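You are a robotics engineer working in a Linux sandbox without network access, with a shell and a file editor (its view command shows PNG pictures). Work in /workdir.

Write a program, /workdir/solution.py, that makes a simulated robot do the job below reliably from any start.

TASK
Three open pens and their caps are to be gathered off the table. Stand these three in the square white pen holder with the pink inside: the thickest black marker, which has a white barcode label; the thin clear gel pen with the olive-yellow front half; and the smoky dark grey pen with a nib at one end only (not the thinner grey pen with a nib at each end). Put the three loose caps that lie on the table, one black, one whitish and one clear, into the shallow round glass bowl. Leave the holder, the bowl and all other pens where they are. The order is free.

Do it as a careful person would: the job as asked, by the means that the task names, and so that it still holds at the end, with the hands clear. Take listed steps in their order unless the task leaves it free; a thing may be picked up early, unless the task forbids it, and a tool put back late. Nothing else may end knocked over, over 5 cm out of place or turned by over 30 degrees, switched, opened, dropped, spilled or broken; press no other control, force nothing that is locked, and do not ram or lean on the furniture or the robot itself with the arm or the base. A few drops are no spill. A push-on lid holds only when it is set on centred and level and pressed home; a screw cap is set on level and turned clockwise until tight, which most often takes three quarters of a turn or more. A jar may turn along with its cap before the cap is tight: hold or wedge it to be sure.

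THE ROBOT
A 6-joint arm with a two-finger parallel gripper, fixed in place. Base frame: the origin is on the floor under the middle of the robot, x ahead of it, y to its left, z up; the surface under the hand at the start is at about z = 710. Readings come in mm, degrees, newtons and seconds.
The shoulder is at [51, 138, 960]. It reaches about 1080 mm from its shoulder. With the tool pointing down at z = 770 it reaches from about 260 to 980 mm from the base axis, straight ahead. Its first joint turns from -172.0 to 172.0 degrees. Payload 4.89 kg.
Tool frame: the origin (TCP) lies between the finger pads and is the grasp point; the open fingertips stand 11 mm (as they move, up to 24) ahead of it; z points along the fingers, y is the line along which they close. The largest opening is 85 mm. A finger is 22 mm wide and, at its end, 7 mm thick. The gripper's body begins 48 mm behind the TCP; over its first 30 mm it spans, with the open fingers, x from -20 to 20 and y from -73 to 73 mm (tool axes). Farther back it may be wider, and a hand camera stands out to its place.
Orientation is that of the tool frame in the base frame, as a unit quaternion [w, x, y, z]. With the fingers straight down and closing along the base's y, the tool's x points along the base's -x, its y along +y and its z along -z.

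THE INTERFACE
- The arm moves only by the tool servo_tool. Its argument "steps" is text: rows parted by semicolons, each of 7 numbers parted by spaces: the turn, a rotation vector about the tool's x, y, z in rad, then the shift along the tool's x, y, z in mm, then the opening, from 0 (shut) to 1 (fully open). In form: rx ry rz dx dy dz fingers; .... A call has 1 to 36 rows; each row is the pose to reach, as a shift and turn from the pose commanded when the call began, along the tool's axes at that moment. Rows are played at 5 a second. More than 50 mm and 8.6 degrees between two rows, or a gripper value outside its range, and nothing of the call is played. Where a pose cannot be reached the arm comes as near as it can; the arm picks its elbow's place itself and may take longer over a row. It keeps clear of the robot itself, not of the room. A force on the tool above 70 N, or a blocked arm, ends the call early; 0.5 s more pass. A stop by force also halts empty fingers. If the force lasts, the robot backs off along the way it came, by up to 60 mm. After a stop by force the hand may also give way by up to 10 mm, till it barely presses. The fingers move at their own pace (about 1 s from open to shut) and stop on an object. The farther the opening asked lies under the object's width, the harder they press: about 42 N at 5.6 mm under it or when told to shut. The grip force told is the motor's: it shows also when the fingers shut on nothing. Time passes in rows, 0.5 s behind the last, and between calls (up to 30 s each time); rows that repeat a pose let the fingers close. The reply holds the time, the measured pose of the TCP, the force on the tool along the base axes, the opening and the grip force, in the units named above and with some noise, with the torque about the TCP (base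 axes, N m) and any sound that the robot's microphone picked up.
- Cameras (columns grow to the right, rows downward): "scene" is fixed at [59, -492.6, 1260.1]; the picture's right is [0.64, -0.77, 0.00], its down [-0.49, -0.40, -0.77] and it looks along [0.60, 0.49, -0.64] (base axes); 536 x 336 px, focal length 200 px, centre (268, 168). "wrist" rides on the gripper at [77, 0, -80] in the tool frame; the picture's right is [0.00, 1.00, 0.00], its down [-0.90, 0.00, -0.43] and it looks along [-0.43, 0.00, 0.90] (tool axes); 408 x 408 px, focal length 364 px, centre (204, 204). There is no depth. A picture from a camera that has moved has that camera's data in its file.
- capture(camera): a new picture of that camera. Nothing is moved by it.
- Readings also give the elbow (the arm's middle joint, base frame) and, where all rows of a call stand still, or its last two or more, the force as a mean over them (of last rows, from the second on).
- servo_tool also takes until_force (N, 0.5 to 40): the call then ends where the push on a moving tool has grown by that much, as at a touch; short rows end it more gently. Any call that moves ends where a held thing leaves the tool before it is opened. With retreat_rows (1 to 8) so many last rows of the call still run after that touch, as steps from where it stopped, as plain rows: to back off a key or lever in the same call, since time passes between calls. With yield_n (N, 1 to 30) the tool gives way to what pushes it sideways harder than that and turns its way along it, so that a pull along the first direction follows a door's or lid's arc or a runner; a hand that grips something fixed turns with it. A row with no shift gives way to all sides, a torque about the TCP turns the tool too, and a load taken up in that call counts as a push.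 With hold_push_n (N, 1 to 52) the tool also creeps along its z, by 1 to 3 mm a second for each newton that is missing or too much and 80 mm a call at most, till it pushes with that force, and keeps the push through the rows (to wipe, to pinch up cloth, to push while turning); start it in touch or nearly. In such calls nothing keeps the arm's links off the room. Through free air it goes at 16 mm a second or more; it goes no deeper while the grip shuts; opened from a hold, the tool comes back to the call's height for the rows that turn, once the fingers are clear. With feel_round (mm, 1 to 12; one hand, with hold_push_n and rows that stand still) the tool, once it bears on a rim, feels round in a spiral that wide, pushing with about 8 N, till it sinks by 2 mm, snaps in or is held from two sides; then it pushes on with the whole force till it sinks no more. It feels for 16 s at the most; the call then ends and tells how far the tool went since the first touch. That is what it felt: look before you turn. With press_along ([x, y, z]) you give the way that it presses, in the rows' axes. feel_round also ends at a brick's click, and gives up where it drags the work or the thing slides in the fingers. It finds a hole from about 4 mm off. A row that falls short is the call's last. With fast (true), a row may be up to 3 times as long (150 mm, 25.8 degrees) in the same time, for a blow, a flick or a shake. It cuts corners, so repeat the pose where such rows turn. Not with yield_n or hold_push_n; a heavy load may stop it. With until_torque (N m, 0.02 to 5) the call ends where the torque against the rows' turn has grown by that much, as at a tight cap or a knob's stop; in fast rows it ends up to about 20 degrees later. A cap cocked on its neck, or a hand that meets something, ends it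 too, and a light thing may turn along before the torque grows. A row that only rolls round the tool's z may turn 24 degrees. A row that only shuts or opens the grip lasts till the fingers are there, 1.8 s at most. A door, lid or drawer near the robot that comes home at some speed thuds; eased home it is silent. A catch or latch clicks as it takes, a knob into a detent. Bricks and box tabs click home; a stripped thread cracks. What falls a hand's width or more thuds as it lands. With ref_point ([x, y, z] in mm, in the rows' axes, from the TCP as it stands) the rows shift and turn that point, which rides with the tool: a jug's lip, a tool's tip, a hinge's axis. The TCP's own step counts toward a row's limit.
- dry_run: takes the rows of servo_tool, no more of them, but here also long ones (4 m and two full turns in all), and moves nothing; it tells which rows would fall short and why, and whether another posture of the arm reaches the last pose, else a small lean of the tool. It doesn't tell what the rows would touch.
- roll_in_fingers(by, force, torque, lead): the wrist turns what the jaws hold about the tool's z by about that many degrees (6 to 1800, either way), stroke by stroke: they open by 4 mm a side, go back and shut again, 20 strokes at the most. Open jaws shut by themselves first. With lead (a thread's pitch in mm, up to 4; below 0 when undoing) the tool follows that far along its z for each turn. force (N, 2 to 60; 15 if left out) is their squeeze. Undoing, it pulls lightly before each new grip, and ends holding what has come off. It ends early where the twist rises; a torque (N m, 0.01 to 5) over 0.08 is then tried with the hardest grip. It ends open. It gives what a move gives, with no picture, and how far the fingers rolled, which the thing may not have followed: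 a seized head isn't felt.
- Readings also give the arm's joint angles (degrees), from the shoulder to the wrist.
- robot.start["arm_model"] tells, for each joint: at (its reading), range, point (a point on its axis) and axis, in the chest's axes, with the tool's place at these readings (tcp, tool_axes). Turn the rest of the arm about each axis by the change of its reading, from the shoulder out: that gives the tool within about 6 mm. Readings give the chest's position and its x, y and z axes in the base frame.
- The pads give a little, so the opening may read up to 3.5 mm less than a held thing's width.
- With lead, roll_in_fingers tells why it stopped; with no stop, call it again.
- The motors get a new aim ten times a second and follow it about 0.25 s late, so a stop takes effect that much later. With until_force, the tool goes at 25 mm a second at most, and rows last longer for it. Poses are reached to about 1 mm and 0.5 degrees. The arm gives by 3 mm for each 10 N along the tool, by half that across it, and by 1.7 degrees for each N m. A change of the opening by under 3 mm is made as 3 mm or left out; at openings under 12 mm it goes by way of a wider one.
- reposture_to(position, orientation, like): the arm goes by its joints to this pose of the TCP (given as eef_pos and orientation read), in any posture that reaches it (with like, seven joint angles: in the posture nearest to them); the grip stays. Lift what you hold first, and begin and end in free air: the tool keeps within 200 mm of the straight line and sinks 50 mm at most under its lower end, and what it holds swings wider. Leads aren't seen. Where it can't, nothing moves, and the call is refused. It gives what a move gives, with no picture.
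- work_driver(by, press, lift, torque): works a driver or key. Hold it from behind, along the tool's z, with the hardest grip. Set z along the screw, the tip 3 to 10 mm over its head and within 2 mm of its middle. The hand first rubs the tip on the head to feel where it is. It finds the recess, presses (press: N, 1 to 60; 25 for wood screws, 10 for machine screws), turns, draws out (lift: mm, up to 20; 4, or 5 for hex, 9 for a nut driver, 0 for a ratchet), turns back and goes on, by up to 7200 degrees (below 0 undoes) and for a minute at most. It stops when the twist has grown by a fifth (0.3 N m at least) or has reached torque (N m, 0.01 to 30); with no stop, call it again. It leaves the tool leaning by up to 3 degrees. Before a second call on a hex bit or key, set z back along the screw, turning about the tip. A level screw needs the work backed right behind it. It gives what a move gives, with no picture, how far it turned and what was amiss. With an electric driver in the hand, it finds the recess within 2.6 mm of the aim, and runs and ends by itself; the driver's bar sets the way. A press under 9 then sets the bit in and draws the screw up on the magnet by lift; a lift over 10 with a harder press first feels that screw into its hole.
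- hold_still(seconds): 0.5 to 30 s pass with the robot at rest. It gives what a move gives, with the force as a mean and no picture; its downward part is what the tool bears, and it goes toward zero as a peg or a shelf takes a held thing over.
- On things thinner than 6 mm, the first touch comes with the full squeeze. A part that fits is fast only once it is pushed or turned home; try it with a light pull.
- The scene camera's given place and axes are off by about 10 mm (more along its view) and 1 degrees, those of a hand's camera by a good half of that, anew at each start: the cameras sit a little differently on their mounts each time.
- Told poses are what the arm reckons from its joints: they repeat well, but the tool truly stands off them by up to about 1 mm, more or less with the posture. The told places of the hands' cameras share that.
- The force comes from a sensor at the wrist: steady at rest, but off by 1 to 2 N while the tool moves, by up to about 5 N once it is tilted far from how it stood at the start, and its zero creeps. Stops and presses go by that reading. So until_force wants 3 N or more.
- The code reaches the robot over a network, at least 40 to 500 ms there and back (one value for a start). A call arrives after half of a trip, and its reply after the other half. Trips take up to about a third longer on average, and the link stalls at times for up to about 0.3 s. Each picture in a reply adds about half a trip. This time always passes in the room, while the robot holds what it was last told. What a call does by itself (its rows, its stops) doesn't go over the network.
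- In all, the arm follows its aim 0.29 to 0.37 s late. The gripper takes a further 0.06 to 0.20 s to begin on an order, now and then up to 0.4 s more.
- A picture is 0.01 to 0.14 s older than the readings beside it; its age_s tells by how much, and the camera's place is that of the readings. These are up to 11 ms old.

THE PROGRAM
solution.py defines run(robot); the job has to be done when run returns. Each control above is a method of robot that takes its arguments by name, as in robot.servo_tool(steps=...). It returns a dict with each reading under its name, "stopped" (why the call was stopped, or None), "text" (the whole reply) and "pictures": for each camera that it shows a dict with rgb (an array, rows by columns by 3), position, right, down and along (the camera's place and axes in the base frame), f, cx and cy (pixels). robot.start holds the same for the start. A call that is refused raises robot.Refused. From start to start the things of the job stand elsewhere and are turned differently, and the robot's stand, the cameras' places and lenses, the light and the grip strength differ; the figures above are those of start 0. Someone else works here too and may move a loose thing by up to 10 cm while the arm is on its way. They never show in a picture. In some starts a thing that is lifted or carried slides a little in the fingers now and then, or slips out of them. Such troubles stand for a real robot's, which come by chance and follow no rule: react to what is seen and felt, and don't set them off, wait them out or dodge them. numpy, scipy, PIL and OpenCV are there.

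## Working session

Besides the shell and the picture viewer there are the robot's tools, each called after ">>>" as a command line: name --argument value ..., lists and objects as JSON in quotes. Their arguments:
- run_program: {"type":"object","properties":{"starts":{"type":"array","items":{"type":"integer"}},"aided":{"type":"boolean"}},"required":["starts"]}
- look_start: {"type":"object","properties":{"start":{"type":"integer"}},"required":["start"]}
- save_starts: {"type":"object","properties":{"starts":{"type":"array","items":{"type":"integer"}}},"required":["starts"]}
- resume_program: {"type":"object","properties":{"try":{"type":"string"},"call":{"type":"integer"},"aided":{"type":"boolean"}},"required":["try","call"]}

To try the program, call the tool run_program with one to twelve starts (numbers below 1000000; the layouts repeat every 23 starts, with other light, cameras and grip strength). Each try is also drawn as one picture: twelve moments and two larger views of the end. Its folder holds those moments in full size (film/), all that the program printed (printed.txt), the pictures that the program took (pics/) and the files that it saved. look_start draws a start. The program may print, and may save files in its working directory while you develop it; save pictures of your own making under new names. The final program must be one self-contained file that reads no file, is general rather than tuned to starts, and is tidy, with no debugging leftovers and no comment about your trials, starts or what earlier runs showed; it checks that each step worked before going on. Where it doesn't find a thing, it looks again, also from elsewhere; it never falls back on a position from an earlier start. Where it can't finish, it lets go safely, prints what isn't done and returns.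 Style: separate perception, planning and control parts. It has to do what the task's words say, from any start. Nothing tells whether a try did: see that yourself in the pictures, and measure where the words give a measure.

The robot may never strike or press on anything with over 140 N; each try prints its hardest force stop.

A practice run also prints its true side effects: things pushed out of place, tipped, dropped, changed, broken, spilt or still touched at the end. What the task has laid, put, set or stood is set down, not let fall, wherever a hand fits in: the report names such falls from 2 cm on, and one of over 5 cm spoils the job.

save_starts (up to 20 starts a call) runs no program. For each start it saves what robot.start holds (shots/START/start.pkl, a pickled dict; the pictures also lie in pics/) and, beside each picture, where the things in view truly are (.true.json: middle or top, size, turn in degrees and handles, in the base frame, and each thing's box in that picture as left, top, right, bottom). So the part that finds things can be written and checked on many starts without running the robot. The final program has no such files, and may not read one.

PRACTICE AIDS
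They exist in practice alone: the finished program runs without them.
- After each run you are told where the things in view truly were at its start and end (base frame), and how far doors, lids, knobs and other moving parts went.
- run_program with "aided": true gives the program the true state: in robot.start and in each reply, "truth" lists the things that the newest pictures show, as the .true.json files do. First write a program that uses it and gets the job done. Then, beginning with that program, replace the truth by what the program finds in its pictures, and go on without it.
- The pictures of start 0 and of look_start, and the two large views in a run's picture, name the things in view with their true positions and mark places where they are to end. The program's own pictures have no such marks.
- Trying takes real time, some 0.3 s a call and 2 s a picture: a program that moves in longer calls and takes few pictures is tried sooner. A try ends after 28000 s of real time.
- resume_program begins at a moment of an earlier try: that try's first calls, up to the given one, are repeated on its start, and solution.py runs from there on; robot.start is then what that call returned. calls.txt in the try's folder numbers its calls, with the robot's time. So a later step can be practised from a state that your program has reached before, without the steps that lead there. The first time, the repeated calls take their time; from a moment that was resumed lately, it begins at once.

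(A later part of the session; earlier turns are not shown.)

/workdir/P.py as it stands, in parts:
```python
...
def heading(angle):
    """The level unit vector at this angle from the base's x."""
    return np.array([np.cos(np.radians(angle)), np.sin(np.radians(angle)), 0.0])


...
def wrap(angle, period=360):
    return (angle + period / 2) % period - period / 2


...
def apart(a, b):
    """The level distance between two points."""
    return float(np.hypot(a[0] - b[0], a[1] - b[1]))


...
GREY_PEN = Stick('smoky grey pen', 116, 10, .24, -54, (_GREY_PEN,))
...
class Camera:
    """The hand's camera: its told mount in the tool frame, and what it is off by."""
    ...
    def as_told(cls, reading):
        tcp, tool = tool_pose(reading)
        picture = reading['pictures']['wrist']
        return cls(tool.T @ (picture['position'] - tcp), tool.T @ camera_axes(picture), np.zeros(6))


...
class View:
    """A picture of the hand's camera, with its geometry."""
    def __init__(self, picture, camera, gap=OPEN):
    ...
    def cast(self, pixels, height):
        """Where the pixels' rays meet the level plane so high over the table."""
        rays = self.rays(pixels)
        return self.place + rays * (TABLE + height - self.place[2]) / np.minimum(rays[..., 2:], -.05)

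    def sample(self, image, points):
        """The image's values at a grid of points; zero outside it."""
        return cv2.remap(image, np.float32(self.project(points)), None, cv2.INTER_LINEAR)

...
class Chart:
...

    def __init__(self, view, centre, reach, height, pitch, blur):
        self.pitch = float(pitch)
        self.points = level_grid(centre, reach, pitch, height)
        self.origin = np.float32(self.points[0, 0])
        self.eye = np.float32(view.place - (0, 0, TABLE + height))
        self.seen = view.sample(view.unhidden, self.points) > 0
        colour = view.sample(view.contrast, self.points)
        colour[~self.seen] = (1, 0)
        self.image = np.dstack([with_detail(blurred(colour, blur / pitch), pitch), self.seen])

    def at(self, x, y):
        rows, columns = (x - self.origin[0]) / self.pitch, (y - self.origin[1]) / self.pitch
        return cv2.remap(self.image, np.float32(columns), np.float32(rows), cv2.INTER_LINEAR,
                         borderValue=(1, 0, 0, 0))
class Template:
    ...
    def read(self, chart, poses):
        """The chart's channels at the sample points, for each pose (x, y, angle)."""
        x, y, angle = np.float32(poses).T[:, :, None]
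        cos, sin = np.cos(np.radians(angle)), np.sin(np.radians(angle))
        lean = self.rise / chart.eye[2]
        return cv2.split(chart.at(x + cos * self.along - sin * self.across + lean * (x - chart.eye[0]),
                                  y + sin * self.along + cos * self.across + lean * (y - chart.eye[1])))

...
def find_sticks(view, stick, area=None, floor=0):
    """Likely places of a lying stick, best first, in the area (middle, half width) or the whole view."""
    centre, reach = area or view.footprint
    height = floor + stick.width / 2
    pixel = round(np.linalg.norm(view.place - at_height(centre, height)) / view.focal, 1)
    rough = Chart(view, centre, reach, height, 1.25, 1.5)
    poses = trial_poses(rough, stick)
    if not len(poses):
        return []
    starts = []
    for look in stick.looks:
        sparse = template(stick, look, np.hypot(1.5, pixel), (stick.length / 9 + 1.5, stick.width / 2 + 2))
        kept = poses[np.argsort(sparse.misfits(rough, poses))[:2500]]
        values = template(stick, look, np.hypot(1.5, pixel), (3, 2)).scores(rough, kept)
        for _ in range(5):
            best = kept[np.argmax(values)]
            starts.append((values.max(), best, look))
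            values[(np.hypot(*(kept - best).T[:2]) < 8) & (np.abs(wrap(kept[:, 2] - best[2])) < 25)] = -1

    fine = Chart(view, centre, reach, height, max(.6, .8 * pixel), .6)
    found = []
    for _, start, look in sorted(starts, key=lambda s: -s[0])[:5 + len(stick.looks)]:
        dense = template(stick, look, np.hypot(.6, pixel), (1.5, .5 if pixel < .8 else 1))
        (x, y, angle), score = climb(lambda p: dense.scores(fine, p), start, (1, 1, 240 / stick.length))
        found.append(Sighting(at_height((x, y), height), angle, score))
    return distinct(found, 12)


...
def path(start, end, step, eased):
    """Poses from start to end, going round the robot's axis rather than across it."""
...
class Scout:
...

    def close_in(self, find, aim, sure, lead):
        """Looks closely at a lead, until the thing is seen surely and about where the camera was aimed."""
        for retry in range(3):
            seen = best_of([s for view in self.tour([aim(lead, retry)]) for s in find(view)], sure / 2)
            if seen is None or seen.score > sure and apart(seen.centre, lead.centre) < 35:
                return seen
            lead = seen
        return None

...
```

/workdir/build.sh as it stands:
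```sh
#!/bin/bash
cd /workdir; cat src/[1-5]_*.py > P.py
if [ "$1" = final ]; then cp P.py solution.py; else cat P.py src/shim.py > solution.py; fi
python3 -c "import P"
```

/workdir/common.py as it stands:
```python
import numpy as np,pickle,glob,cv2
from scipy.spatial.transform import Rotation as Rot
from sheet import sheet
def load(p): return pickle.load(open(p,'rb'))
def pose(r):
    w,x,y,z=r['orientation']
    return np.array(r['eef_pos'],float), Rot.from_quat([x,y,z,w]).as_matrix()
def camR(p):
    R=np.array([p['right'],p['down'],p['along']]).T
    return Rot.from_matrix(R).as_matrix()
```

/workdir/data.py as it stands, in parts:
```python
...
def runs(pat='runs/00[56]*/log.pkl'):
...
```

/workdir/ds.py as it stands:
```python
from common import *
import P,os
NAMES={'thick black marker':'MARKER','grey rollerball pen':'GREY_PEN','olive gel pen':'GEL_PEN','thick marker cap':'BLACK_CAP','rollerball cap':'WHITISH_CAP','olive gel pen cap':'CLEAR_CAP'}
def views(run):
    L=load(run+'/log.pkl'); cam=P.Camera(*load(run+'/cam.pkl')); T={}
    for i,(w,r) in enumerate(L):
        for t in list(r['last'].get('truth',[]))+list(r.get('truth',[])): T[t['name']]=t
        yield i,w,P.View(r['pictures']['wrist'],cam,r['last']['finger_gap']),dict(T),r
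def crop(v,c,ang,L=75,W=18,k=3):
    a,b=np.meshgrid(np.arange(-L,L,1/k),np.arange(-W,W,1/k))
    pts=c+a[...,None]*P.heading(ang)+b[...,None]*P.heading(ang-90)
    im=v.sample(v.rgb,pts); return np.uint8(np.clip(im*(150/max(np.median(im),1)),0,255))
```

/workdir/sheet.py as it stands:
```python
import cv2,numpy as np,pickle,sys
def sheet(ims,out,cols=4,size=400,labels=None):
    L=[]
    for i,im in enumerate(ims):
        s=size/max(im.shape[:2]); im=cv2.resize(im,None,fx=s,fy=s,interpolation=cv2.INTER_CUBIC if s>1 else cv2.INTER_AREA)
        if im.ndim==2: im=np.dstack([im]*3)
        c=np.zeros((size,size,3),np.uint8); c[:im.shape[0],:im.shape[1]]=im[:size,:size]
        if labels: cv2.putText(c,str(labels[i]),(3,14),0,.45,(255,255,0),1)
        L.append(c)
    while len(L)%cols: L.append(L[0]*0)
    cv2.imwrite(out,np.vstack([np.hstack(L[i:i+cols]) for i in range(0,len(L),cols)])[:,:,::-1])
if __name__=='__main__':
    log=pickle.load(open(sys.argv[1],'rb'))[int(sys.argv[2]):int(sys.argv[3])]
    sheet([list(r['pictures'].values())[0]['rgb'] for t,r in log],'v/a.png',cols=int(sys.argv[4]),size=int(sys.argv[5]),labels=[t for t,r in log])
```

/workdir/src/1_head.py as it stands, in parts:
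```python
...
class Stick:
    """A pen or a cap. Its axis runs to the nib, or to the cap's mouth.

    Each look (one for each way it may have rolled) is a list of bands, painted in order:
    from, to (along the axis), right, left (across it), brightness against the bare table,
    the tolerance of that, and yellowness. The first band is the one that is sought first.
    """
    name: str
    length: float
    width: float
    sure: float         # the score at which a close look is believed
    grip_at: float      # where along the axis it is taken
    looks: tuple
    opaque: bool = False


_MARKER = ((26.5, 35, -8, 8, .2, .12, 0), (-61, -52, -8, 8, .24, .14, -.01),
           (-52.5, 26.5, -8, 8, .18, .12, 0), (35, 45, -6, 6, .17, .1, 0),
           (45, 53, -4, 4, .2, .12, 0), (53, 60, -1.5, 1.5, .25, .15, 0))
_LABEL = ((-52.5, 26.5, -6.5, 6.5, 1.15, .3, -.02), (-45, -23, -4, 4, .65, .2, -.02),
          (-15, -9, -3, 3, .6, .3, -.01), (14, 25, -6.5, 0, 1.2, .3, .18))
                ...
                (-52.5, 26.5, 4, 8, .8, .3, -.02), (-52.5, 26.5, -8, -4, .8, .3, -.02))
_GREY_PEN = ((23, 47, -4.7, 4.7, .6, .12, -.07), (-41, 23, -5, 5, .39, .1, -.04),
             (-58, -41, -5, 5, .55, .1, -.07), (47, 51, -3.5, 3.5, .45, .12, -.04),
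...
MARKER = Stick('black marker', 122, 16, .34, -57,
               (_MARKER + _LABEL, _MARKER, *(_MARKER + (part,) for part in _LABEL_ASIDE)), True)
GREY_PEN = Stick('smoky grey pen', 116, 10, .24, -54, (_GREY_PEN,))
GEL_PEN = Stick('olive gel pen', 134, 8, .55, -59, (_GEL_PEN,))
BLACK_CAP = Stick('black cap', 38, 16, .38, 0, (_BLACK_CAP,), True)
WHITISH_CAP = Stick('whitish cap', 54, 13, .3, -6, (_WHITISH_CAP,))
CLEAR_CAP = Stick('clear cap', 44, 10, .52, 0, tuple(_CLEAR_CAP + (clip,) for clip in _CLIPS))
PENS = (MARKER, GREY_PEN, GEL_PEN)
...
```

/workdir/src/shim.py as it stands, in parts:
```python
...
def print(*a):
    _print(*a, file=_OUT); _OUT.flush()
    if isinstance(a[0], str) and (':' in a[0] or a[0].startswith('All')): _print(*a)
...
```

View /workdir/v/a.png

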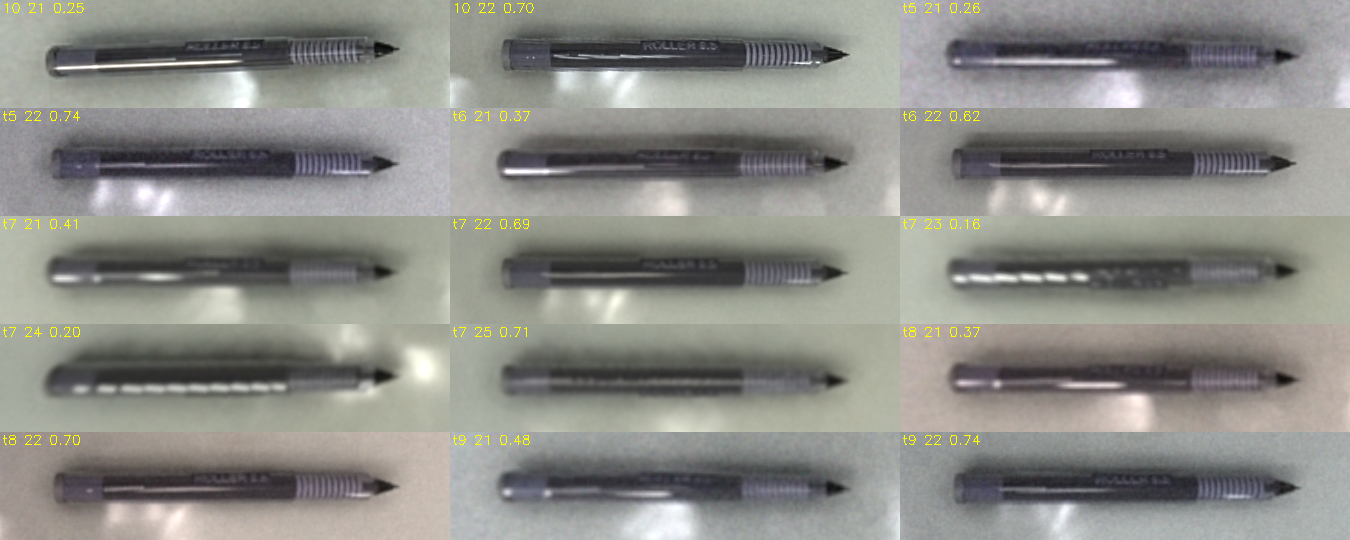

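```bash
cd /workdir && cat data.py; sed -n 1,40p evalhb.py; ls runs/006_start3 runs/005_start1; cat scatter.py | head -80
```

```text
from common import *
import ba as BA, os
def runs(pat='runs/00[56]*/log.pkl'):
    cal=load('ba.pkl')
    for f in sorted(glob.glob(pat)):
        L=load(f); d=L[0][1]
        if f not in cal:
            m=[t for t in d['truth'] if t['name']=='thick black marker'][0]
            cal[f]=BA.calib([r['pictures']['wrist'] for t,r in L if t=='pens'],np.array(m['centre'])+[0,-10,0]); pickle.dump(cal,open('ba.pkl','wb'))
        x=cal[f].copy(); x[3:]/=100
        p,R=pose(d); c=d['pictures']['wrist']
        mount=(R.T@(c['position']-p),R.T@camR(c))
        yield f,L,x,mount
NAMES=['thick black marker','grey rollerball pen','olive gel pen','thick marker cap','rollerball cap','olive gel pen cap']
from data import *
import P,time
np.set_printoptions(linewidth=200,precision=2,suppress=True)
HT,HF,BT,BF=[],[],[],[]
for f,L,x,mount in runs():
    T={t['name']:t for _,r in L for t in r['truth']}
    cam=P.Camera.as_told(L[0][1]); t0=time.time()
    m=[t for t in L[0][1]['truth'] if t['name']=='thick black marker'][0]
    c2=P.calibrate([P.View(r['pictures']['wrist'],cam) for t,r in L if t=='pens'][:4],np.array(m['centre'])+[0,-10,0])
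    print(f[5:-8],(c2.error-x)*[1,1,1,100,100,100],round(time.time()-t0,1))
    for g,r in L:
        if 'wrist' not in r['pictures'] or g=='closed': continue
        v=P.View(r['pictures']['wrist'],c2)
        for name,fn,z,TT,FF in (('pen holder',P.find_holders,812,HT,HF),('frosted glass bowl',P.find_bowls,751,BT,BF)):
            t=T[name]; c=np.r_[t['centre'][:2],z]
            vis=v.sample(v.unhidden,c+np.array([[P.heading(a)*(45 if z>800 else 62) for a in range(0,360,20)]])).mean()
            F=fn(v); tr=[s for s in F if P.apart(s.centre,c)<25]; FF+=[s.score for s in F if P.apart(s.centre,c)>50]
            if vis==1: TT.append([g in('holder','bowl'),*((tr[0].score,*(tr[0].centre-c)[:2],P.wrap(tr[0].angle-t['yaw'],90) if z>800 else 0) if tr else (0,0,0,0))])
for TT,FF in((HT,HF),(BT,BF)):
    TT=np.array(TT)
    for k in (0,1):
        a=TT[TT[:,0]==k]; print(k,len(a),np.sort(a[:,1])[:6],np.median(a[:,1:],0),np.abs(a[:,2:]).max(0))
    print('false',np.sort(FF)[::-1][:8])
runs/005_start1:
calls.txt
film
film.png
log.pkl
pics
printed.txt
solution.py

runs/006_start3:
calls.txt
film
film.png
log.pkl
pics
printed.txt
solution.py
import numpy as np, pickle, time
from scipy.spatial.transform import Rotation as Rot

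CAM=np.array([77,0,-80.])
def pose(r):
    w,x,y,z=r['orientation']
    return np.array(r['eef_pos'],float), Rot.from_quat([x,y,z,w]).as_matrix()
DOWN=np.diag([-1.,1,-1])
def ori(a):
    return Rot.from_euler('ZXY',[a[0],a[2],-a[1]],degrees=True).as_matrix()@DOWN
def unit(a): return np.array([np.cos(np.radians(a)),np.sin(np.radians(a)),0])
class Arm:
    def __init__(s,robot):
        s.robot=robot; s.r=robot.start; s.gap=85.; s.ang=np.zeros(3); s.log=[]; s.T={}
        s.truth(s.r)
    def truth(s,r):
        for t in r.get('truth',[]): s.T[t['name']]=t
    def move(s,p,ang,gap=None,step=35,settle=2,ref=(0,0,0),**kw):
        if gap is not None: s.gap=gap
        ref=np.array(ref,float); ang=np.array(ang,float)
        p0,R0=pose(s.r); q0=p0+R0@ref; p=np.array(p,float)
        err=Rot.from_matrix(ori(s.ang).T@R0).as_rotvec()
        n=int(max(1,np.ceil((np.linalg.norm(p-q0)+np.linalg.norm(ref)*np.radians(np.abs(ang-s.ang).sum()))/step),np.ceil(np.abs(ang-s.ang).sum()/7.5)))
        P=[]
        for k in range(1,n+1+settle):
            t=min(k,n)/n; R=ori(s.ang+t*(ang-s.ang))@Rot.from_rotvec(err*(1-t)).as_matrix()
            P.append((q0+t*(p-q0)-R@ref,R))
        for i in range(0,len(P),36):
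            rows=[np.r_[Rot.from_matrix(R0.T@R).as_rotvec(),R0.T@(q-p0),s.gap/85] for q,R in P[i:i+36]]
            s.r=s.robot.servo_tool(steps='; '.join(' '.join('%.5f'%v for v in r) for r in rows),**kw)
            p0,R0=P[i:i+36][-1]
            if s.r['stopped']: break
        s.ang=ang
        p1,R1=pose(s.r)
        if 0: print('move',np.round(p,1),ang.round(0),'err',(p1+R1@ref-p).round(1),np.degrees(Rot.from_matrix(R1.T@ori(ang)).magnitude()).round(2),s.r['stopped'],'t',s.r['time_s'],'gap',s.r['finger_gap'],s.r['gripper_force'],s.r['ft_force'],s.r.get('joint angles'))
        return s.r
    def grip(s,gap):
        s.gap=gap
        s.r=s.robot.servo_tool(steps='0 0 0 0 0 0 %.4f; 0 0 0 0 0 0 %.4f'%(gap/85,gap/85))
        if 0: print('grip',gap,s.r['finger_gap'],s.r['gripper_force'],s.r['ft_force'],s.r['stopped'],s.r['time_s'])
    def look(s,tag,cam='wrist'):
        r=s.robot.capture(camera=cam); s.truth(r); s.log.append((tag,r)); return r
    def view(s,c,dist,yaw,pitch,gap=85):
        s.move(c,(yaw,pitch,0),gap,ref=CAM+dist*np.array([-.431,0,.902]))
def j1(p):
    return np.degrees(np.arctan2(p[1],p[0]-60)-np.arcsin(133/np.hypot(p[0]-60,p[1])))
def wrap(a): return (a+180)%360-180
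def run(robot):
    a=Arm(robot)
    try: job(a)
    finally: pickle.dump(a.log,open('log.pkl','wb'))

def survey(a):
    for x,y in [(620,120),(850,-80),(750,-430),(450,-620),(380,-330),(520,-150)]:
        a.view((x,y,710),480,np.degrees(np.arctan2(y,x)),-10); a.look('survey')
def job(a):
    T=a.T; rb=a.robot
    rng=np.random.default_rng(int(abs(rb.start['eef_pos'][0]*100+rb.start['eef_pos'][1]*1000)))
    a.log.append(('start',rb.start))
    m=np.array(T['thick black marker']['centre'])
    c=m+[0,10,-8]
    for y,p in ((-10,0),(70,10),(-100,-10)): a.view(c,230,y,p); a.look('pens')
    a.view(c,200,-183,-25); a.look('pens')
    a.view(m+[60,-320,0],350,-20,0); a.look('x')
    tip=np.array([0,0,24.2])
    H=np.array(T['pen holder']['centre']); Bw=np.array(T['frosted glass bowl']['centre'])
    used=[(m+[20,-40,0],140),(m+[-20,-180,0],150),(H,130),(Bw,140),(m+[273,290,0],270),(m+[-62,337,0],130),(m+[300,-100,0],100),(m+[0,-290,0],80),(m+[118,-339,0],70)]
    items=[('thick black marker',122,16,-50,3),('grey rollerball pen',116,10,0,1),('olive gel pen',134,8,0,1),('thick marker cap',38,17,0,1),('rollerball cap',54,14,0,1),('olive gel pen cap',44,11,0,1)]
    for name,L,W,off,hz in items:
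        t=T[name]; g=np.array(t['centre'],float)+unit(t['yaw']+90)*off; g[2]=710
        yaw=j1(g)+(t['yaw']+90-j1(g)+90)%180-90
        a.move(g+[0,0,130],(yaw,0,0),W+(4 if off else 8),ref=tip)
        a.move(g+[0,0,22],(yaw,0,0),ref=tip)
        a.move(g+[0,0,hz+.5],(yaw,0,0),ref=tip,step=4)
        a.grip(0)
        a.move(g+[0,0,130],(yaw,0,0),ref=tip)
        for k in range(3000):
            q=m+[rng.uniform(-240,260),rng.uniform(-560,230),0]; q[2]=710
            if 380<np.hypot(q[0],q[1])<900 and all(np.hypot(*(q-u)[:2])>r*(1-k/4000) for u,r in used): break
        used.append((q,110))
```

```bash
cd /workdir && export OMP_NUM_THREADS=1 OPENBLAS_NUM_THREADS=1 && cat > mkset.py <<'EOF'
# builds a light data set: list of (tag, who, picture, camera tuple, gap, truth of sticks)
from ds import *
import data as D
S=[]
def tr(T): return {NAMES[n]:(np.array(t['centre']),t.get('yaw'),t.get('tilt')) for n,t in T.items() if n in NAMES}|{'bowl':np.array(T['frosted glass bowl']['centre']) if 'frosted glass bowl' in T else None}
for f,L,x,mount in D.runs():
    cam=P.Camera.as_told(L[0][1]); T={}
    for _,r in L[::-1]:
        for t in r['truth']: T[t['name']]=t
    for i,(g,r) in enumerate(L):
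        for t in r['truth']: T[t['name']]=t
        if 'wrist' in r['pictures'] and g not in('closed','start'):
            S.append((f'{f[5:-8]}#{i}',g,r['pictures']['wrist'],(cam.place,cam.axes,x),85.,tr(T)))
for run in sorted(glob.glob('runs/0[01]*')):
    if not os.path.exists(run+'/cam.pkl') or '007' in run: continue
    V=list(views(run))
    if 'truth' not in V[0][4]: continue
    F={}
    for i,w,v,T,r in V:
        for n,t in T.items(): F.setdefault(n,t)
    for i,w,v,T,r in V:
        if v.gap>80 and (i<60 or 'close_in' in w or 'hover' in w): S.append((f'{run[5:]}#{i}',w,v.picture,(v.camera.place,v.camera.axes,v.camera.error),v.gap,tr(F|T)))
pickle.dump(S,open('set.pkl','wb')); print(len(S))
import collections; print(collections.Counter(s[1].replace('gather/deliver/','')[:40] for s in S))
EOF
python3 mkset.py; ls -la set.pkl
```

```text
747
Counter({'find_stick/search/close_in/look_from/loo': 96, 'survey': 78, 'calibrate/survey/tour/look_from/look/pic': 54, 'pens': 52, 'calibrate/survey/look_from/look/picture': 45, 'find_stick/search/close_in/tour/look_fro': 43, 'hover/look_from/look/picture': 40, 'find_stick/search/all_leads/survey/look_': 39, 'calibrate/tour/look_from/look/picture': 36, 'has_more/look_from/look/picture': 36, 'hover/look/picture': 33, 'calibrate/look_from/look/picture': 30, 'has_more/locate/search/close_in/look_fro': 24, 'locate/search/close_in/tour/look_from/lo': 12, 'locate/search/close_in/look_from/look/pi': 10, 'find_stick/search/all_leads/look_from/lo': 10, 'caps': 8, 'cap': 8, 'bowl': 8, 'holder': 8, 'has_got/locate/search/close_in/look_from': 6, 'x': 5, 'dropped thick black marker': 5, 'dropped grey rollerball pen': 5, 'dropped olive gel pen': 5, 'dropped thick marker cap': 5, 'dropped rollerball cap': 5, 'dropped olive gel pen cap': 5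, 'close thick black marker': 5, 'close grey rollerball pen': 5, 'close olive gel pen': 5, 'close thick marker cap': 5, 'close rollerball cap': 5, 'close olive gel pen cap': 5, 'has_got/locate/search/all_leads/look_fro': 4, 'locate/search/all_leads/look_from/look/p': 2})
-rw-r--r-- 1 agent agent 373754414 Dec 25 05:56 set.pkl
```

```bash
cd /workdir && export OMP_NUM_THREADS=1 OPENBLAS_NUM_THREADS=1 && cat > ev.py <<'EOF'
import sys,time,importlib
from common import *
mod=sys.argv[1]; P=importlib.import_module(mod)
S=load('set.pkl')
def seg_dist(p,c,ang,L):
    d=(p-c)[:2]; u=P.heading(ang)[:2]; return np.linalg.norm(d-np.clip(d@u,-L/2,L/2)*u)
for name in sys.argv[2:]:
    st=getattr(P,name); R=[]; t0=time.time()
    for tag,w,pic,cam,gap,T in S:
        if name not in T: continue
        if 'survey' in w and hash(tag)%1: continue
        v=P.View(pic,P.Camera(*cam),gap); c,yaw,tilt=T[name]
        F=[s for s in P.find_sticks(v,st) if 300<P.apart(s.centre,(0,0))<1090]
        ang=(yaw or 0)+90; lying=c[2]<721 and yaw is not None
        pts=c+np.linspace(-st.length/2-4,st.length/2+4,9)[None,:,None]*P.heading(ang)
        vis=lying and v.sample(v.unhidden,pts).min()>0
        near=np.linalg.norm(v.place-v.cast(v.middle,0))<345
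        tr=[s for s in F if P.apart(s.centre,c)<8]
        fl=[s for s in F if not(c[2]<730 and (seg_dist(s.centre,c,ang,st.length+st.length*.6)<9))]
        e=(tr[0].centre-c) if tr else np.zeros(3)
        R.append(dict(tag=tag,w=w,near=near,vis=vis,true=tr[0].score if tr else 0,top=bool(tr) and F[0] is tr[0],false=fl[0].score if fl else 0,fs=fl[0] if fl else None,
             along=e@P.heading(ang),across=e@P.heading(ang+90),dang=P.wrap(tr[0].angle-ang,180) if tr else 0,ts=tr[0] if tr else None))
    pickle.dump(R,open(f'ev_{mod}_{name}.pkl','wb'))
    for near in (1,0):
        a=sorted([r for r in R if r['near']==near and r['vis']],key=lambda r:r['true']); b=sorted([r for r in R if r['near']==near],key=lambda r:-r['false'])
        print(mod,name,'near' if near else 'far ',len(a),'true low',[round(r['true'],2) for r in a[:7]],'q',np.round(np.percentile([r['true'] for r in a],[10,25,50]),2),'nottop',sum(not r['top'] for r in a),'| false',[round(r['false'],2) for r in b[:7]],
          '| err95',np.round(np.percentile(np.abs([[r['along'],r['across'],r['dang']] for r in a]),95,axis=0),1))
    print('  secs',round(time.time()-t0),flush=True)
EOF
cp P.py Pa.py; python3 - <<'EOF'
s=open('P.py').read()
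s=s.replace("def __init__(self, view, centre, reach, height, pitch, blur):","def __init__(self, view, centre, reach, height, pitch, blur, matte=False):")
s=s.replace("        colour[~self.seen] = (1, 0)\n","""        colour[~self.seen] = (1, 0)
        if matte:
            size = 2 * round(2.4 / pitch) + 1
            under = cv2.morphologyEx(colour[..., 0], cv2.MORPH_OPEN, np.ones((size, size)))
            colour[..., 0] = np.minimum(colour[..., 0], under + .15)
""")
s=s.replace("height, 1.25, 1.5)","height, 1.25, 1.5, stick is GREY_PEN)").replace("max(.6, .8 * pixel), .6)","max(.6, .8 * pixel), .6, stick is GREY_PEN)")
open('Pb.py','w').write(s)
EOF
(python3 ev.py Pa GREY_PEN MARKER > ea.txt 2>&1 &) ; python3 ev.py Pb GREY_PEN; python3 ev.py Pa WHITISH_CAP; sleep 60; cat ea.txt
```

```text
Pb GREY_PEN near 179 true low [0.22, 0.3, 0.32, 0.33, 0.37, 0.38, 0.39] q [0.5 0.6 0.7] nottop 0 | false [0.1, 0.08, 0.07, 0.07, 0.06, 0.06, 0.06] | err95 [1.4 1.6 1.7]
Pb GREY_PEN far  46 true low [0.32, 0.58, 0.63, 0.65, 0.67, 0.7, 0.71] q [0.68 0.73 0.78] nottop 0 | false [0.15, 0.14, 0.13, 0.12, 0.12, 0.11, 0.1] | err95 [5.3 3.  0.9]
  secs 151
Pa WHITISH_CAP near 67 true low [0.27, 0.32, 0.32, 0.33, 0.34, 0.36, 0.39] q [0.4  0.47 0.56] nottop 1 | false [0.4, 0.36, 0.35, 0.35, 0.35, 0.34, 0.34] | err95 [2.3 2.6 6.7]
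Pa WHITISH_CAP far  70 true low [0, 0, 0.2, 0.29, 0.39, 0.41, 0.41] q [0.42 0.5  0.57] nottop 4 | false [0.42, 0.41, 0.39, 0.38, 0.38, 0.38, 0.38] | err95 [ 3.6  3.7 10.4]
  secs 85
Pa GREY_PEN near 179 true low [0.16, 0.16, 0.18, 0.18, 0.2, 0.2, 0.2] q [0.31 0.43 0.63] nottop 0 | false [0.08, 0.07, 0.06, 0.06, 0.06, 0.06, 0.06] | err95 [1.4 2.4 2.2]
Pa GREY_PEN far  46 true low [0.32, 0.58, 0.6, 0.63, 0.64, 0.7, 0.71] q [0.67 0.73 0.78] nottop 0 | false [0.15, 0.14, 0.13, 0.12, 0.12, 0.12, 0.1] | err95 [5.3 3.  0.9]
  secs 152
```

```bash
cd /workdir && export OMP_NUM_THREADS=1 OPENBLAS_NUM_THREADS=1 && (python3 ev.py Pa GEL_PEN BLACK_CAP > eb.txt 2>&1 &); cat > show.py <<'EOF'
import sys
from common import *
import importlib
mod,name,kind=sys.argv[1:4]; P=importlib.import_module(mod); near=int(sys.argv[4]) if len(sys.argv)>4 else 1
from ds import crop
S={s[0]:s for s in load('set.pkl')}; R=[r for r in load(f'ev_{mod}_{name}.pkl') if r['near']==near]; st=getattr(P,name)
R=sorted(R,key=lambda r:-r['false']) if kind=='false' else sorted([r for r in R if r['vis']],key=lambda r:r['true'])
ims=[]; L=st.length/2+25; cols=3 if st.length>100 else 4
for r in R[:cols*6]:
    tag,w,pic,cam,gap,T=S[r['tag']]; v=P.View(pic,P.Camera(*cam),gap)
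    s=r['fs'] if kind=='false' else r['ts']; c,a=(s.centre,s.angle) if s else (T[name][0],T[name][1]+90)
    im=crop(v,c,a,L,22,2.5 if cols==3 else 3); cv2.putText(im,f"{tag.replace('start','')} {r[kind]:.2f} {c[0]:.0f},{c[1]:.0f}",(2,12),0,.42,(255,255,0)); ims.append(im)
cv2.imwrite('v/a.png',np.vstack([np.hstack(ims[i:i+cols]) for i in range(0,len(ims),cols)])[...,::-1])
EOF
python3 show.py Pa WHITISH_CAP false; cp v/a.png v/b.png; python3 show.py Pa WHITISH_CAP true; cat ea.txt
```

```text
Pa GREY_PEN near 179 true low [0.16, 0.16, 0.18, 0.18, 0.2, 0.2, 0.2] q [0.31 0.43 0.63] nottop 0 | false [0.08, 0.07, 0.06, 0.06, 0.06, 0.06, 0.06] | err95 [1.4 2.4 2.2]
Pa GREY_PEN far  46 true low [0.32, 0.58, 0.6, 0.63, 0.64, 0.7, 0.71] q [0.67 0.73 0.78] nottop 0 | false [0.15, 0.14, 0.13, 0.12, 0.12, 0.12, 0.1] | err95 [5.3 3.  0.9]
  secs 152
```

View /workdir/v/b.png

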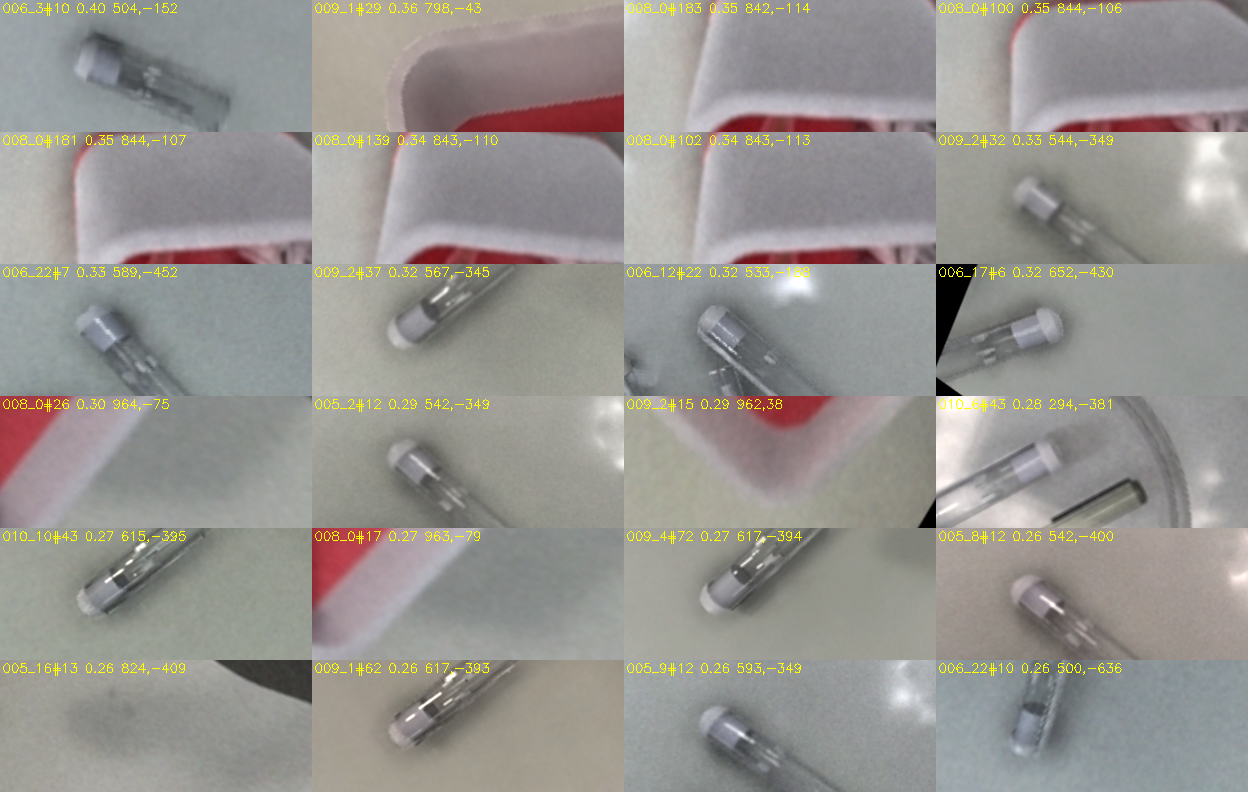

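View /workdir/v/a.png

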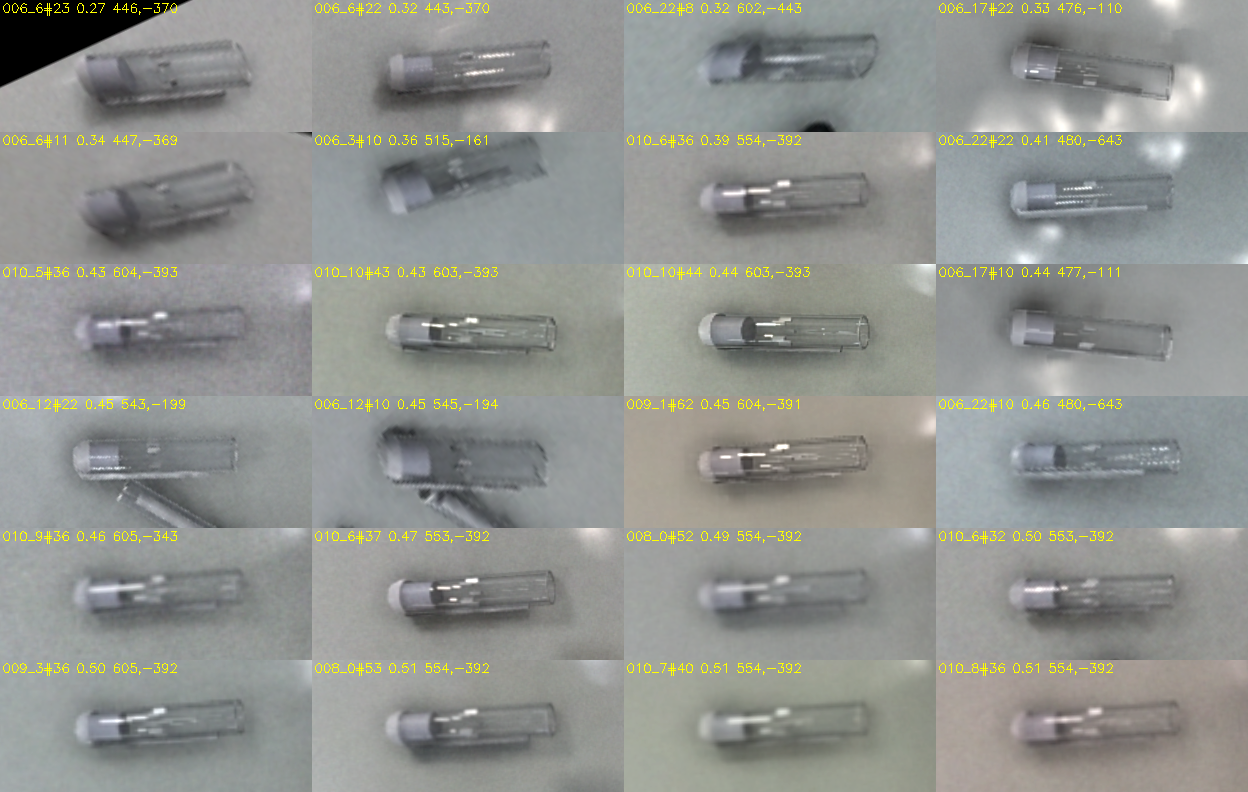

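```bash
cd /workdir && export OMP_NUM_THREADS=1 OPENBLAS_NUM_THREADS=1 && sleep 200; python3 ev.py Pa CLEAR_CAP; tail -n 3 ea.txt; cat eb.txt
```

```text
Pa CLEAR_CAP near 67 true low [0, 0, 0, 0.11, 0.14, 0.39, 0.45] q [0.45 0.75 0.79] nottop 5 | false [0.44, 0.43, 0.42, 0.41, 0.41, 0.4, 0.39] | err95 [5.3 2.1 2.2]
Pa CLEAR_CAP far  67 true low [0, 0, 0.47, 0.47, 0.48, 0.49, 0.56] q [0.57 0.78 0.83] nottop 2 | false [0.56, 0.56, 0.53, 0.51, 0.51, 0.5, 0.5] | err95 [4.3 3.  1.6]
  secs 159
Pa MARKER near 142 true low [0, 0, 0, 0, 0, 0, 0] q [0.29 0.38 0.47] nottop 7 | false [0.38, 0.29, 0.29, 0.28, 0.28, 0.28, 0.27] | err95 [1.7 2.7 1.3]
Pa MARKER far  37 true low [0.36, 0.37, 0.39, 0.43, 0.47, 0.47, 0.48] q [0.45 0.56 0.64] nottop 0 | false [0.35, 0.34, 0.33, 0.31, 0.31, 0.29, 0.29] | err95 [4.1 2.8 1.7]
  secs 482
Pa GEL_PEN near 206 true low [0, 0.29, 0.44, 0.61, 0.61, 0.63, 0.71] q [0.78 0.84 0.88] nottop 2 | false [0.48, 0.44, 0.43, 0.43, 0.41, 0.39, 0.38] | err95 [1.7 1.  1.5]
Pa GEL_PEN far  50 true low [0, 0, 0, 0, 0.7, 0.79, 0.8] q [0.78 0.9  0.92] nottop 4 | false [0.71, 0.69, 0.66, 0.65, 0.64, 0.62, 0.61] | err95 [4.7 2.4 1.6]
  secs 125
Pa BLACK_CAP near 47 true low [0, 0.3, 0.37, 0.44, 0.45, 0.45, 0.46] q [0.45 0.48 0.51] nottop 1 | false [0.37, 0.35, 0.33, 0.32, 0.31, 0.3, 0.3] | err95 [2.8 3.4 4.5]
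Pa BLACK_CAP far  71 true low [0.49, 0.53, 0.55, 0.57, 0.57, 0.57, 0.57] q [0.58 0.62 0.67] nottop 0 | false [0.43, 0.38, 0.36, 0.33, 0.32, 0.32, 0.31] | err95 [3.6 3.2 3.4]
  secs 94
```

```bash
cd /workdir && export OMP_NUM_THREADS=1 OPENBLAS_NUM_THREADS=1 && python3 show.py Pa MARKER false; cp v/a.png v/b.png; python3 show.py Pa MARKER true; cp v/a.png v/c.png;  python3 show.py Pa GEL_PEN false 0; cp v/a.png v/d.png; python3 - <<'EOF'
import cv2,numpy as np
a=[cv2.imread(f'/workdir/v/{k}.png') for k in 'bcd']; w=max(x.shape[1] for x in a)
a=[np.pad(x,((0,6),(0,w-x.shape[1]),(0,0))) for x in (a[0][:330],a[1],a[2][:220])]
cv2.imwrite('/workdir/v/a.png',np.vstack(a))
EOF
```

```text
(no output)
```

View /workdir/v/a.png

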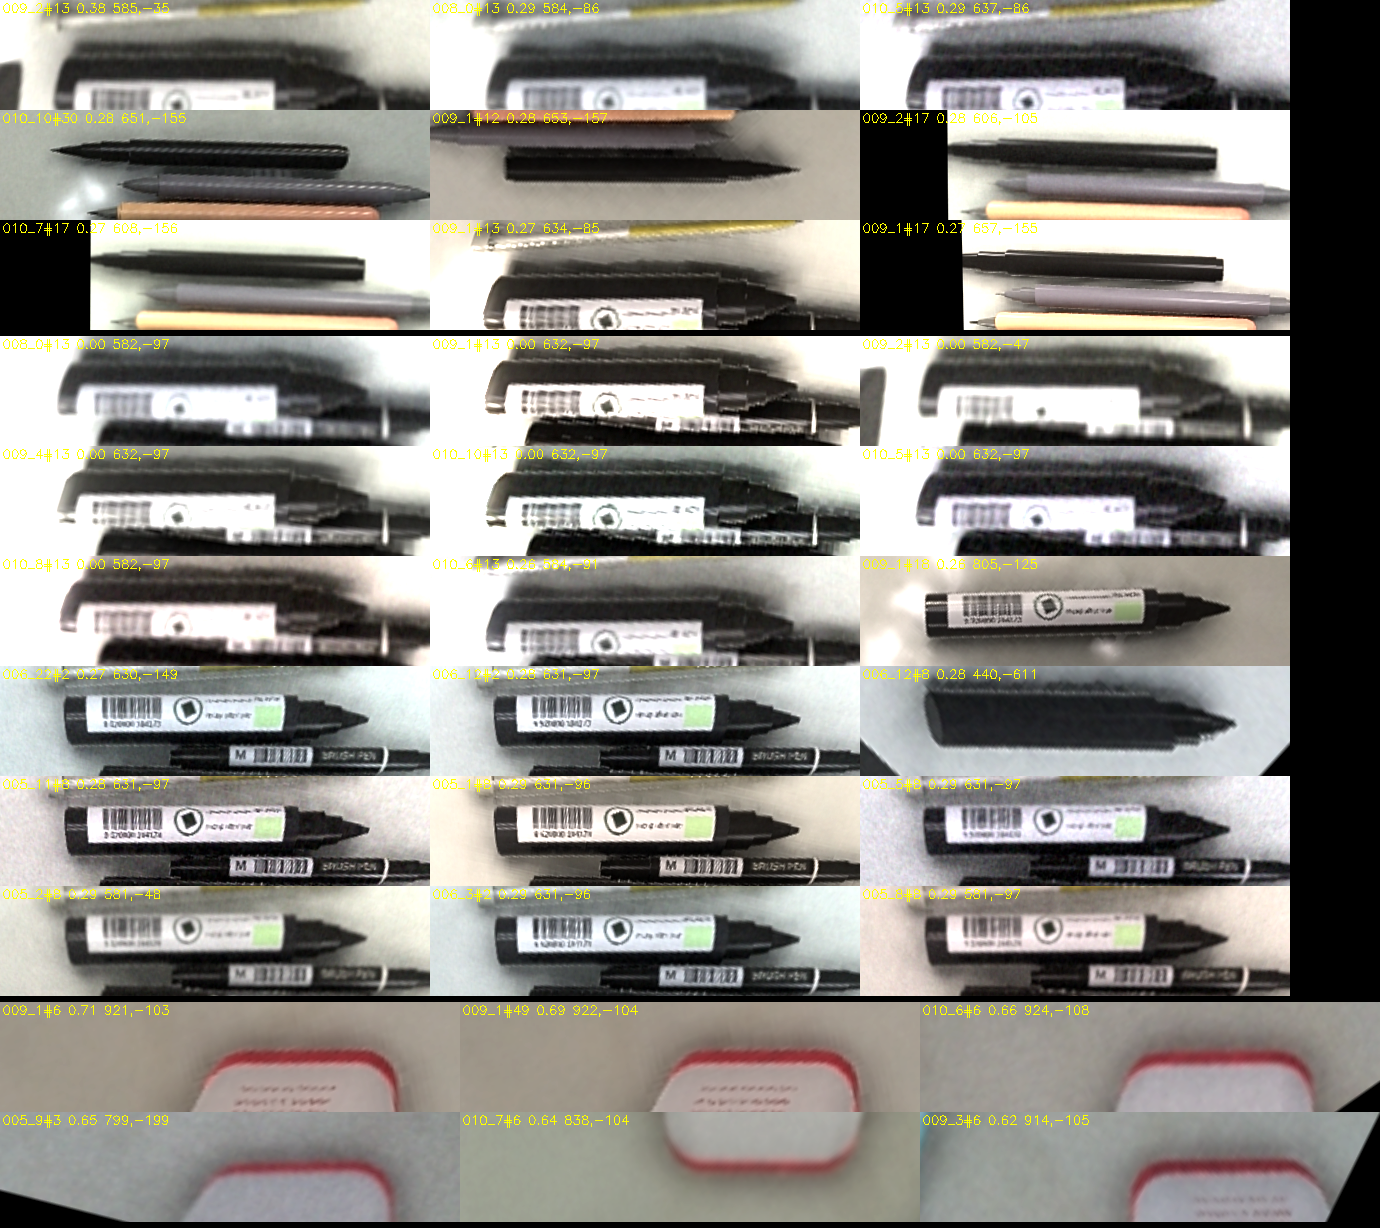

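```bash
cd /workdir && export OMP_NUM_THREADS=1 OPENBLAS_NUM_THREADS=1 && python3 - <<'EOF'
p='src/1_head.py'; s=open(p).read()
a=s.index('_LABEL = '); b=s.index('_GREY_PEN =')
s=s[:a]+'''_LABEL = ((-52.5, 26.5, -56, 56, 1.15, .3, -.02), (-45, -23, -30, 30, .65, .2, -.02),
          (-15, -9, -22, 22, .6, .3, -.01), (14, 25, -54, 0, 1.2, .3, .18))     # across it, in degrees
'''+s[b:]
s=s.replace('''_MARKER = ((26.5''','''def rolled(bands, radius, roll):
    """What shows from above of bands that are wrapped round a barrel; its sides get less light."""
    shade = .7 + .3 * np.cos(np.radians(roll))
    edges = [radius * np.sin(np.radians(np.clip(np.add(band[2:4], roll), -90, 90))) for band in bands]
    return tuple((*band[:2], right, left, shade * band[4], *band[5:])
                 for band, (right, left) in zip(bands, edges) if left - right > .5)


_MARKER = ((26.5''')
s=s.replace('''               (_MARKER + _LABEL, _MARKER, *(_MARKER + (part,) for part in _LABEL_ASIDE)), True)''','''               tuple(_MARKER + rolled(_LABEL, 8, roll) for roll in (0, 180, -22, 22, -45, 45, -70, 70, -100, 100)),
               opaque=True)''')
s=s.replace("(_GREY_PEN,))","(_GREY_PEN,), glossy=True)").replace("(_BLACK_CAP,), True)","(_BLACK_CAP,), opaque=True)")
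s=s.replace("    opaque: bool = False\n","    opaque: bool = False\n    glossy: bool = False    # lamps draw bright lines on it\n")
open(p,'w').write(s)
p='src/2_perception.py'; s=open(p).read()
s=s.replace("def __init__(self, view, centre, reach, height, pitch, blur):","def __init__(self, view, centre, reach, height, pitch, blur, dim_glints=False):")
s=s.replace("        colour[~self.seen] = (1, 0)\n","""        colour[~self.seen] = (1, 0)
        if dim_glints:
            size = 2 * round(2.4 / pitch) + 1
            matt = cv2.morphologyEx(colour[..., 0], cv2.MORPH_OPEN, np.ones((size, size)))
            colour[..., 0] = np.minimum(colour[..., 0], matt + .15)
""")
s=s.replace("height, 1.25, 1.5)","height, 1.25, 1.5, stick.glossy)").replace("max(.6, .8 * pixel), .6)","max(.6, .8 * pixel), .6, stick.glossy)")
open(p,'w').write(s)
s=open('ev.py').read()
s=s.replace("        if 'survey' in w and hash(tag)%1: continue\n","        if FAST and ('survey' in w or 'calibrate' in w or 'has_' in w or tag.startswith('008') and int(tag.split('#')[1])>60): continue\n").replace("S=load","import os; FAST=os.environ.get('FAST')\nS=load").replace("for near in (1,0):","for near in (1,0)[:1 if FAST else 2]:")
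open('ev.py','w').write(s)
EOF
./build.sh; cp P.py Pb.py; sed 's/(_BLACK_CAP,), opaque=True)/(_BLACK_CAP,), opaque=True, glossy=True)/; s/(_WHITISH_CAP,))/(_WHITISH_CAP,), glossy=True)/; s/for clip in _CLIPS))/for clip in _CLIPS), glossy=True)/' P.py > Pc.py
(FAST=1 python3 ev.py Pc BLACK_CAP WHITISH_CAP CLEAR_CAP > ea.txt; FAST=1 python3 ev.py Pb BLACK_CAP WHITISH_CAP CLEAR_CAP >> ea.txt) & FAST=1 python3 ev.py Pb MARKER; wait; cat ea.txt; python3 - <<'EOF'
from common import *
import Pa,Pb
A={r['tag']:r for r in load('ev_Pa_MARKER.pkl')}
print([(r['tag'].replace('start',''),round(A[r['tag']]['true'],2),round(r['true'],2)) for r in load('ev_Pb_MARKER.pkl') if r['vis'] and r['near'] and (r['w']!='pens' and r['tag'][:3]=='006' or r['tag'].startswith('009_start1#'))])
EOF
```

```text
Pb MARKER near 88 true low [0, 0.37, 0.38, 0.38, 0.4, 0.41, 0.41] q [0.41 0.5  0.58] nottop 1 | false [0.27, 0.27, 0.27, 0.26, 0.26, 0.26, 0.26] | err95 [1.9 4.5 2.2]
  secs 295
Pc BLACK_CAP near 47 true low [0, 0.3, 0.38, 0.45, 0.49, 0.49, 0.49] q [0.49 0.53 0.56] nottop 1 | false [0.38, 0.36, 0.34, 0.33, 0.32, 0.3, 0.29] | err95 [2.7 3.3 4.1]
  secs 36
Pc WHITISH_CAP near 67 true low [0.27, 0.28, 0.34, 0.34, 0.35, 0.36, 0.43] q [0.44 0.55 0.63] nottop 1 | false [0.39, 0.36, 0.34, 0.34, 0.33, 0.31, 0.31] | err95 [2.1 2.6 6.9]
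  secs 34
Pc CLEAR_CAP near 67 true low [0, 0, 0, 0.11, 0.14, 0.39, 0.45] q [0.46 0.77 0.81] nottop 5 | false [0.44, 0.44, 0.43, 0.43, 0.41, 0.41, 0.4] | err95 [5.4 2.1 2.3]
  secs 61
Pb BLACK_CAP near 47 true low [0, 0.3, 0.37, 0.44, 0.45, 0.45, 0.46] q [0.45 0.48 0.51] nottop 1 | false [0.37, 0.35, 0.31, 0.3, 0.3, 0.28, 0.28] | err95 [2.8 3.4 4.5]
  secs 36
Pb WHITISH_CAP near 67 true low [0.27, 0.32, 0.32, 0.33, 0.34, 0.36, 0.39] q [0.4  0.47 0.56] nottop 1 | false [0.4, 0.36, 0.33, 0.33, 0.32, 0.32, 0.32] | err95 [2.3 2.6 6.7]
  secs 35
Pb CLEAR_CAP near 67 true low [0, 0, 0, 0.11, 0.14, 0.39, 0.45] q [0.45 0.75 0.79] nottop 5 | false [0.44, 0.43, 0.4, 0.37, 0.37, 0.37, 0.35] | err95 [5.3 2.1 2.2]
  secs 67
[('006_12#6', 0.62, 0.62), ('006_12#8', 0.28, 0), ('006_12#18', 0.66, 0.62), ('006_17#6', 0.53, 0.71), ('006_17#18', 0.51, 0.71), ('006_22#6', 0.46, 0.63), ('006_22#18', 0.59, 0.56), ('006_3#6', 0.35, 0.53), ('006_3#18', 0.42, 0.62), ('006_6#6', 0.73, 0.73), ('006_6#18', 0.71, 0.71), ('009_1#16', 0.53, 0.53), ('009_1#17', 0.67, 0.67), ('009_1#18', 0.26, 0.51), ('009_1#19', 0.44, 0.47), ('009_1#20', 0.6, 0.6)]
```

```bash
cd /workdir && export OMP_NUM_THREADS=1 OPENBLAS_NUM_THREADS=1 && python3 show.py Pb CLEAR_CAP true; cp v/a.png v/b.png; python3 show.py Pc BLACK_CAP true; cp v/a.png v/c.png;  python3 show.py Pc BLACK_CAP false; cp v/a.png v/d.png; python3 show.py Pb CLEAR_CAP false; cp v/a.png v/e.png; python3 show.py Pa GEL_PEN true; cp v/a.png v/f.png; python3 show.py Pa GEL_PEN true 0; cp v/a.png v/g.png; python3 - <<'EOF'
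import cv2,numpy as np
a=[cv2.imread(f'/workdir/v/{k}.png') for k in 'bcdefg']; w=max(x.shape[1] for x in a)
a=[np.pad(x,((0,6),(0,w-x.shape[1]),(0,0))) for x in (a[0][:264],a[1][:132],a[2][:132],a[3][:132],a[4][:110],a[5][:220])]
cv2.imwrite('/workdir/v/a.png',np.vstack(a))
EOF
```

```text
(no output)
```

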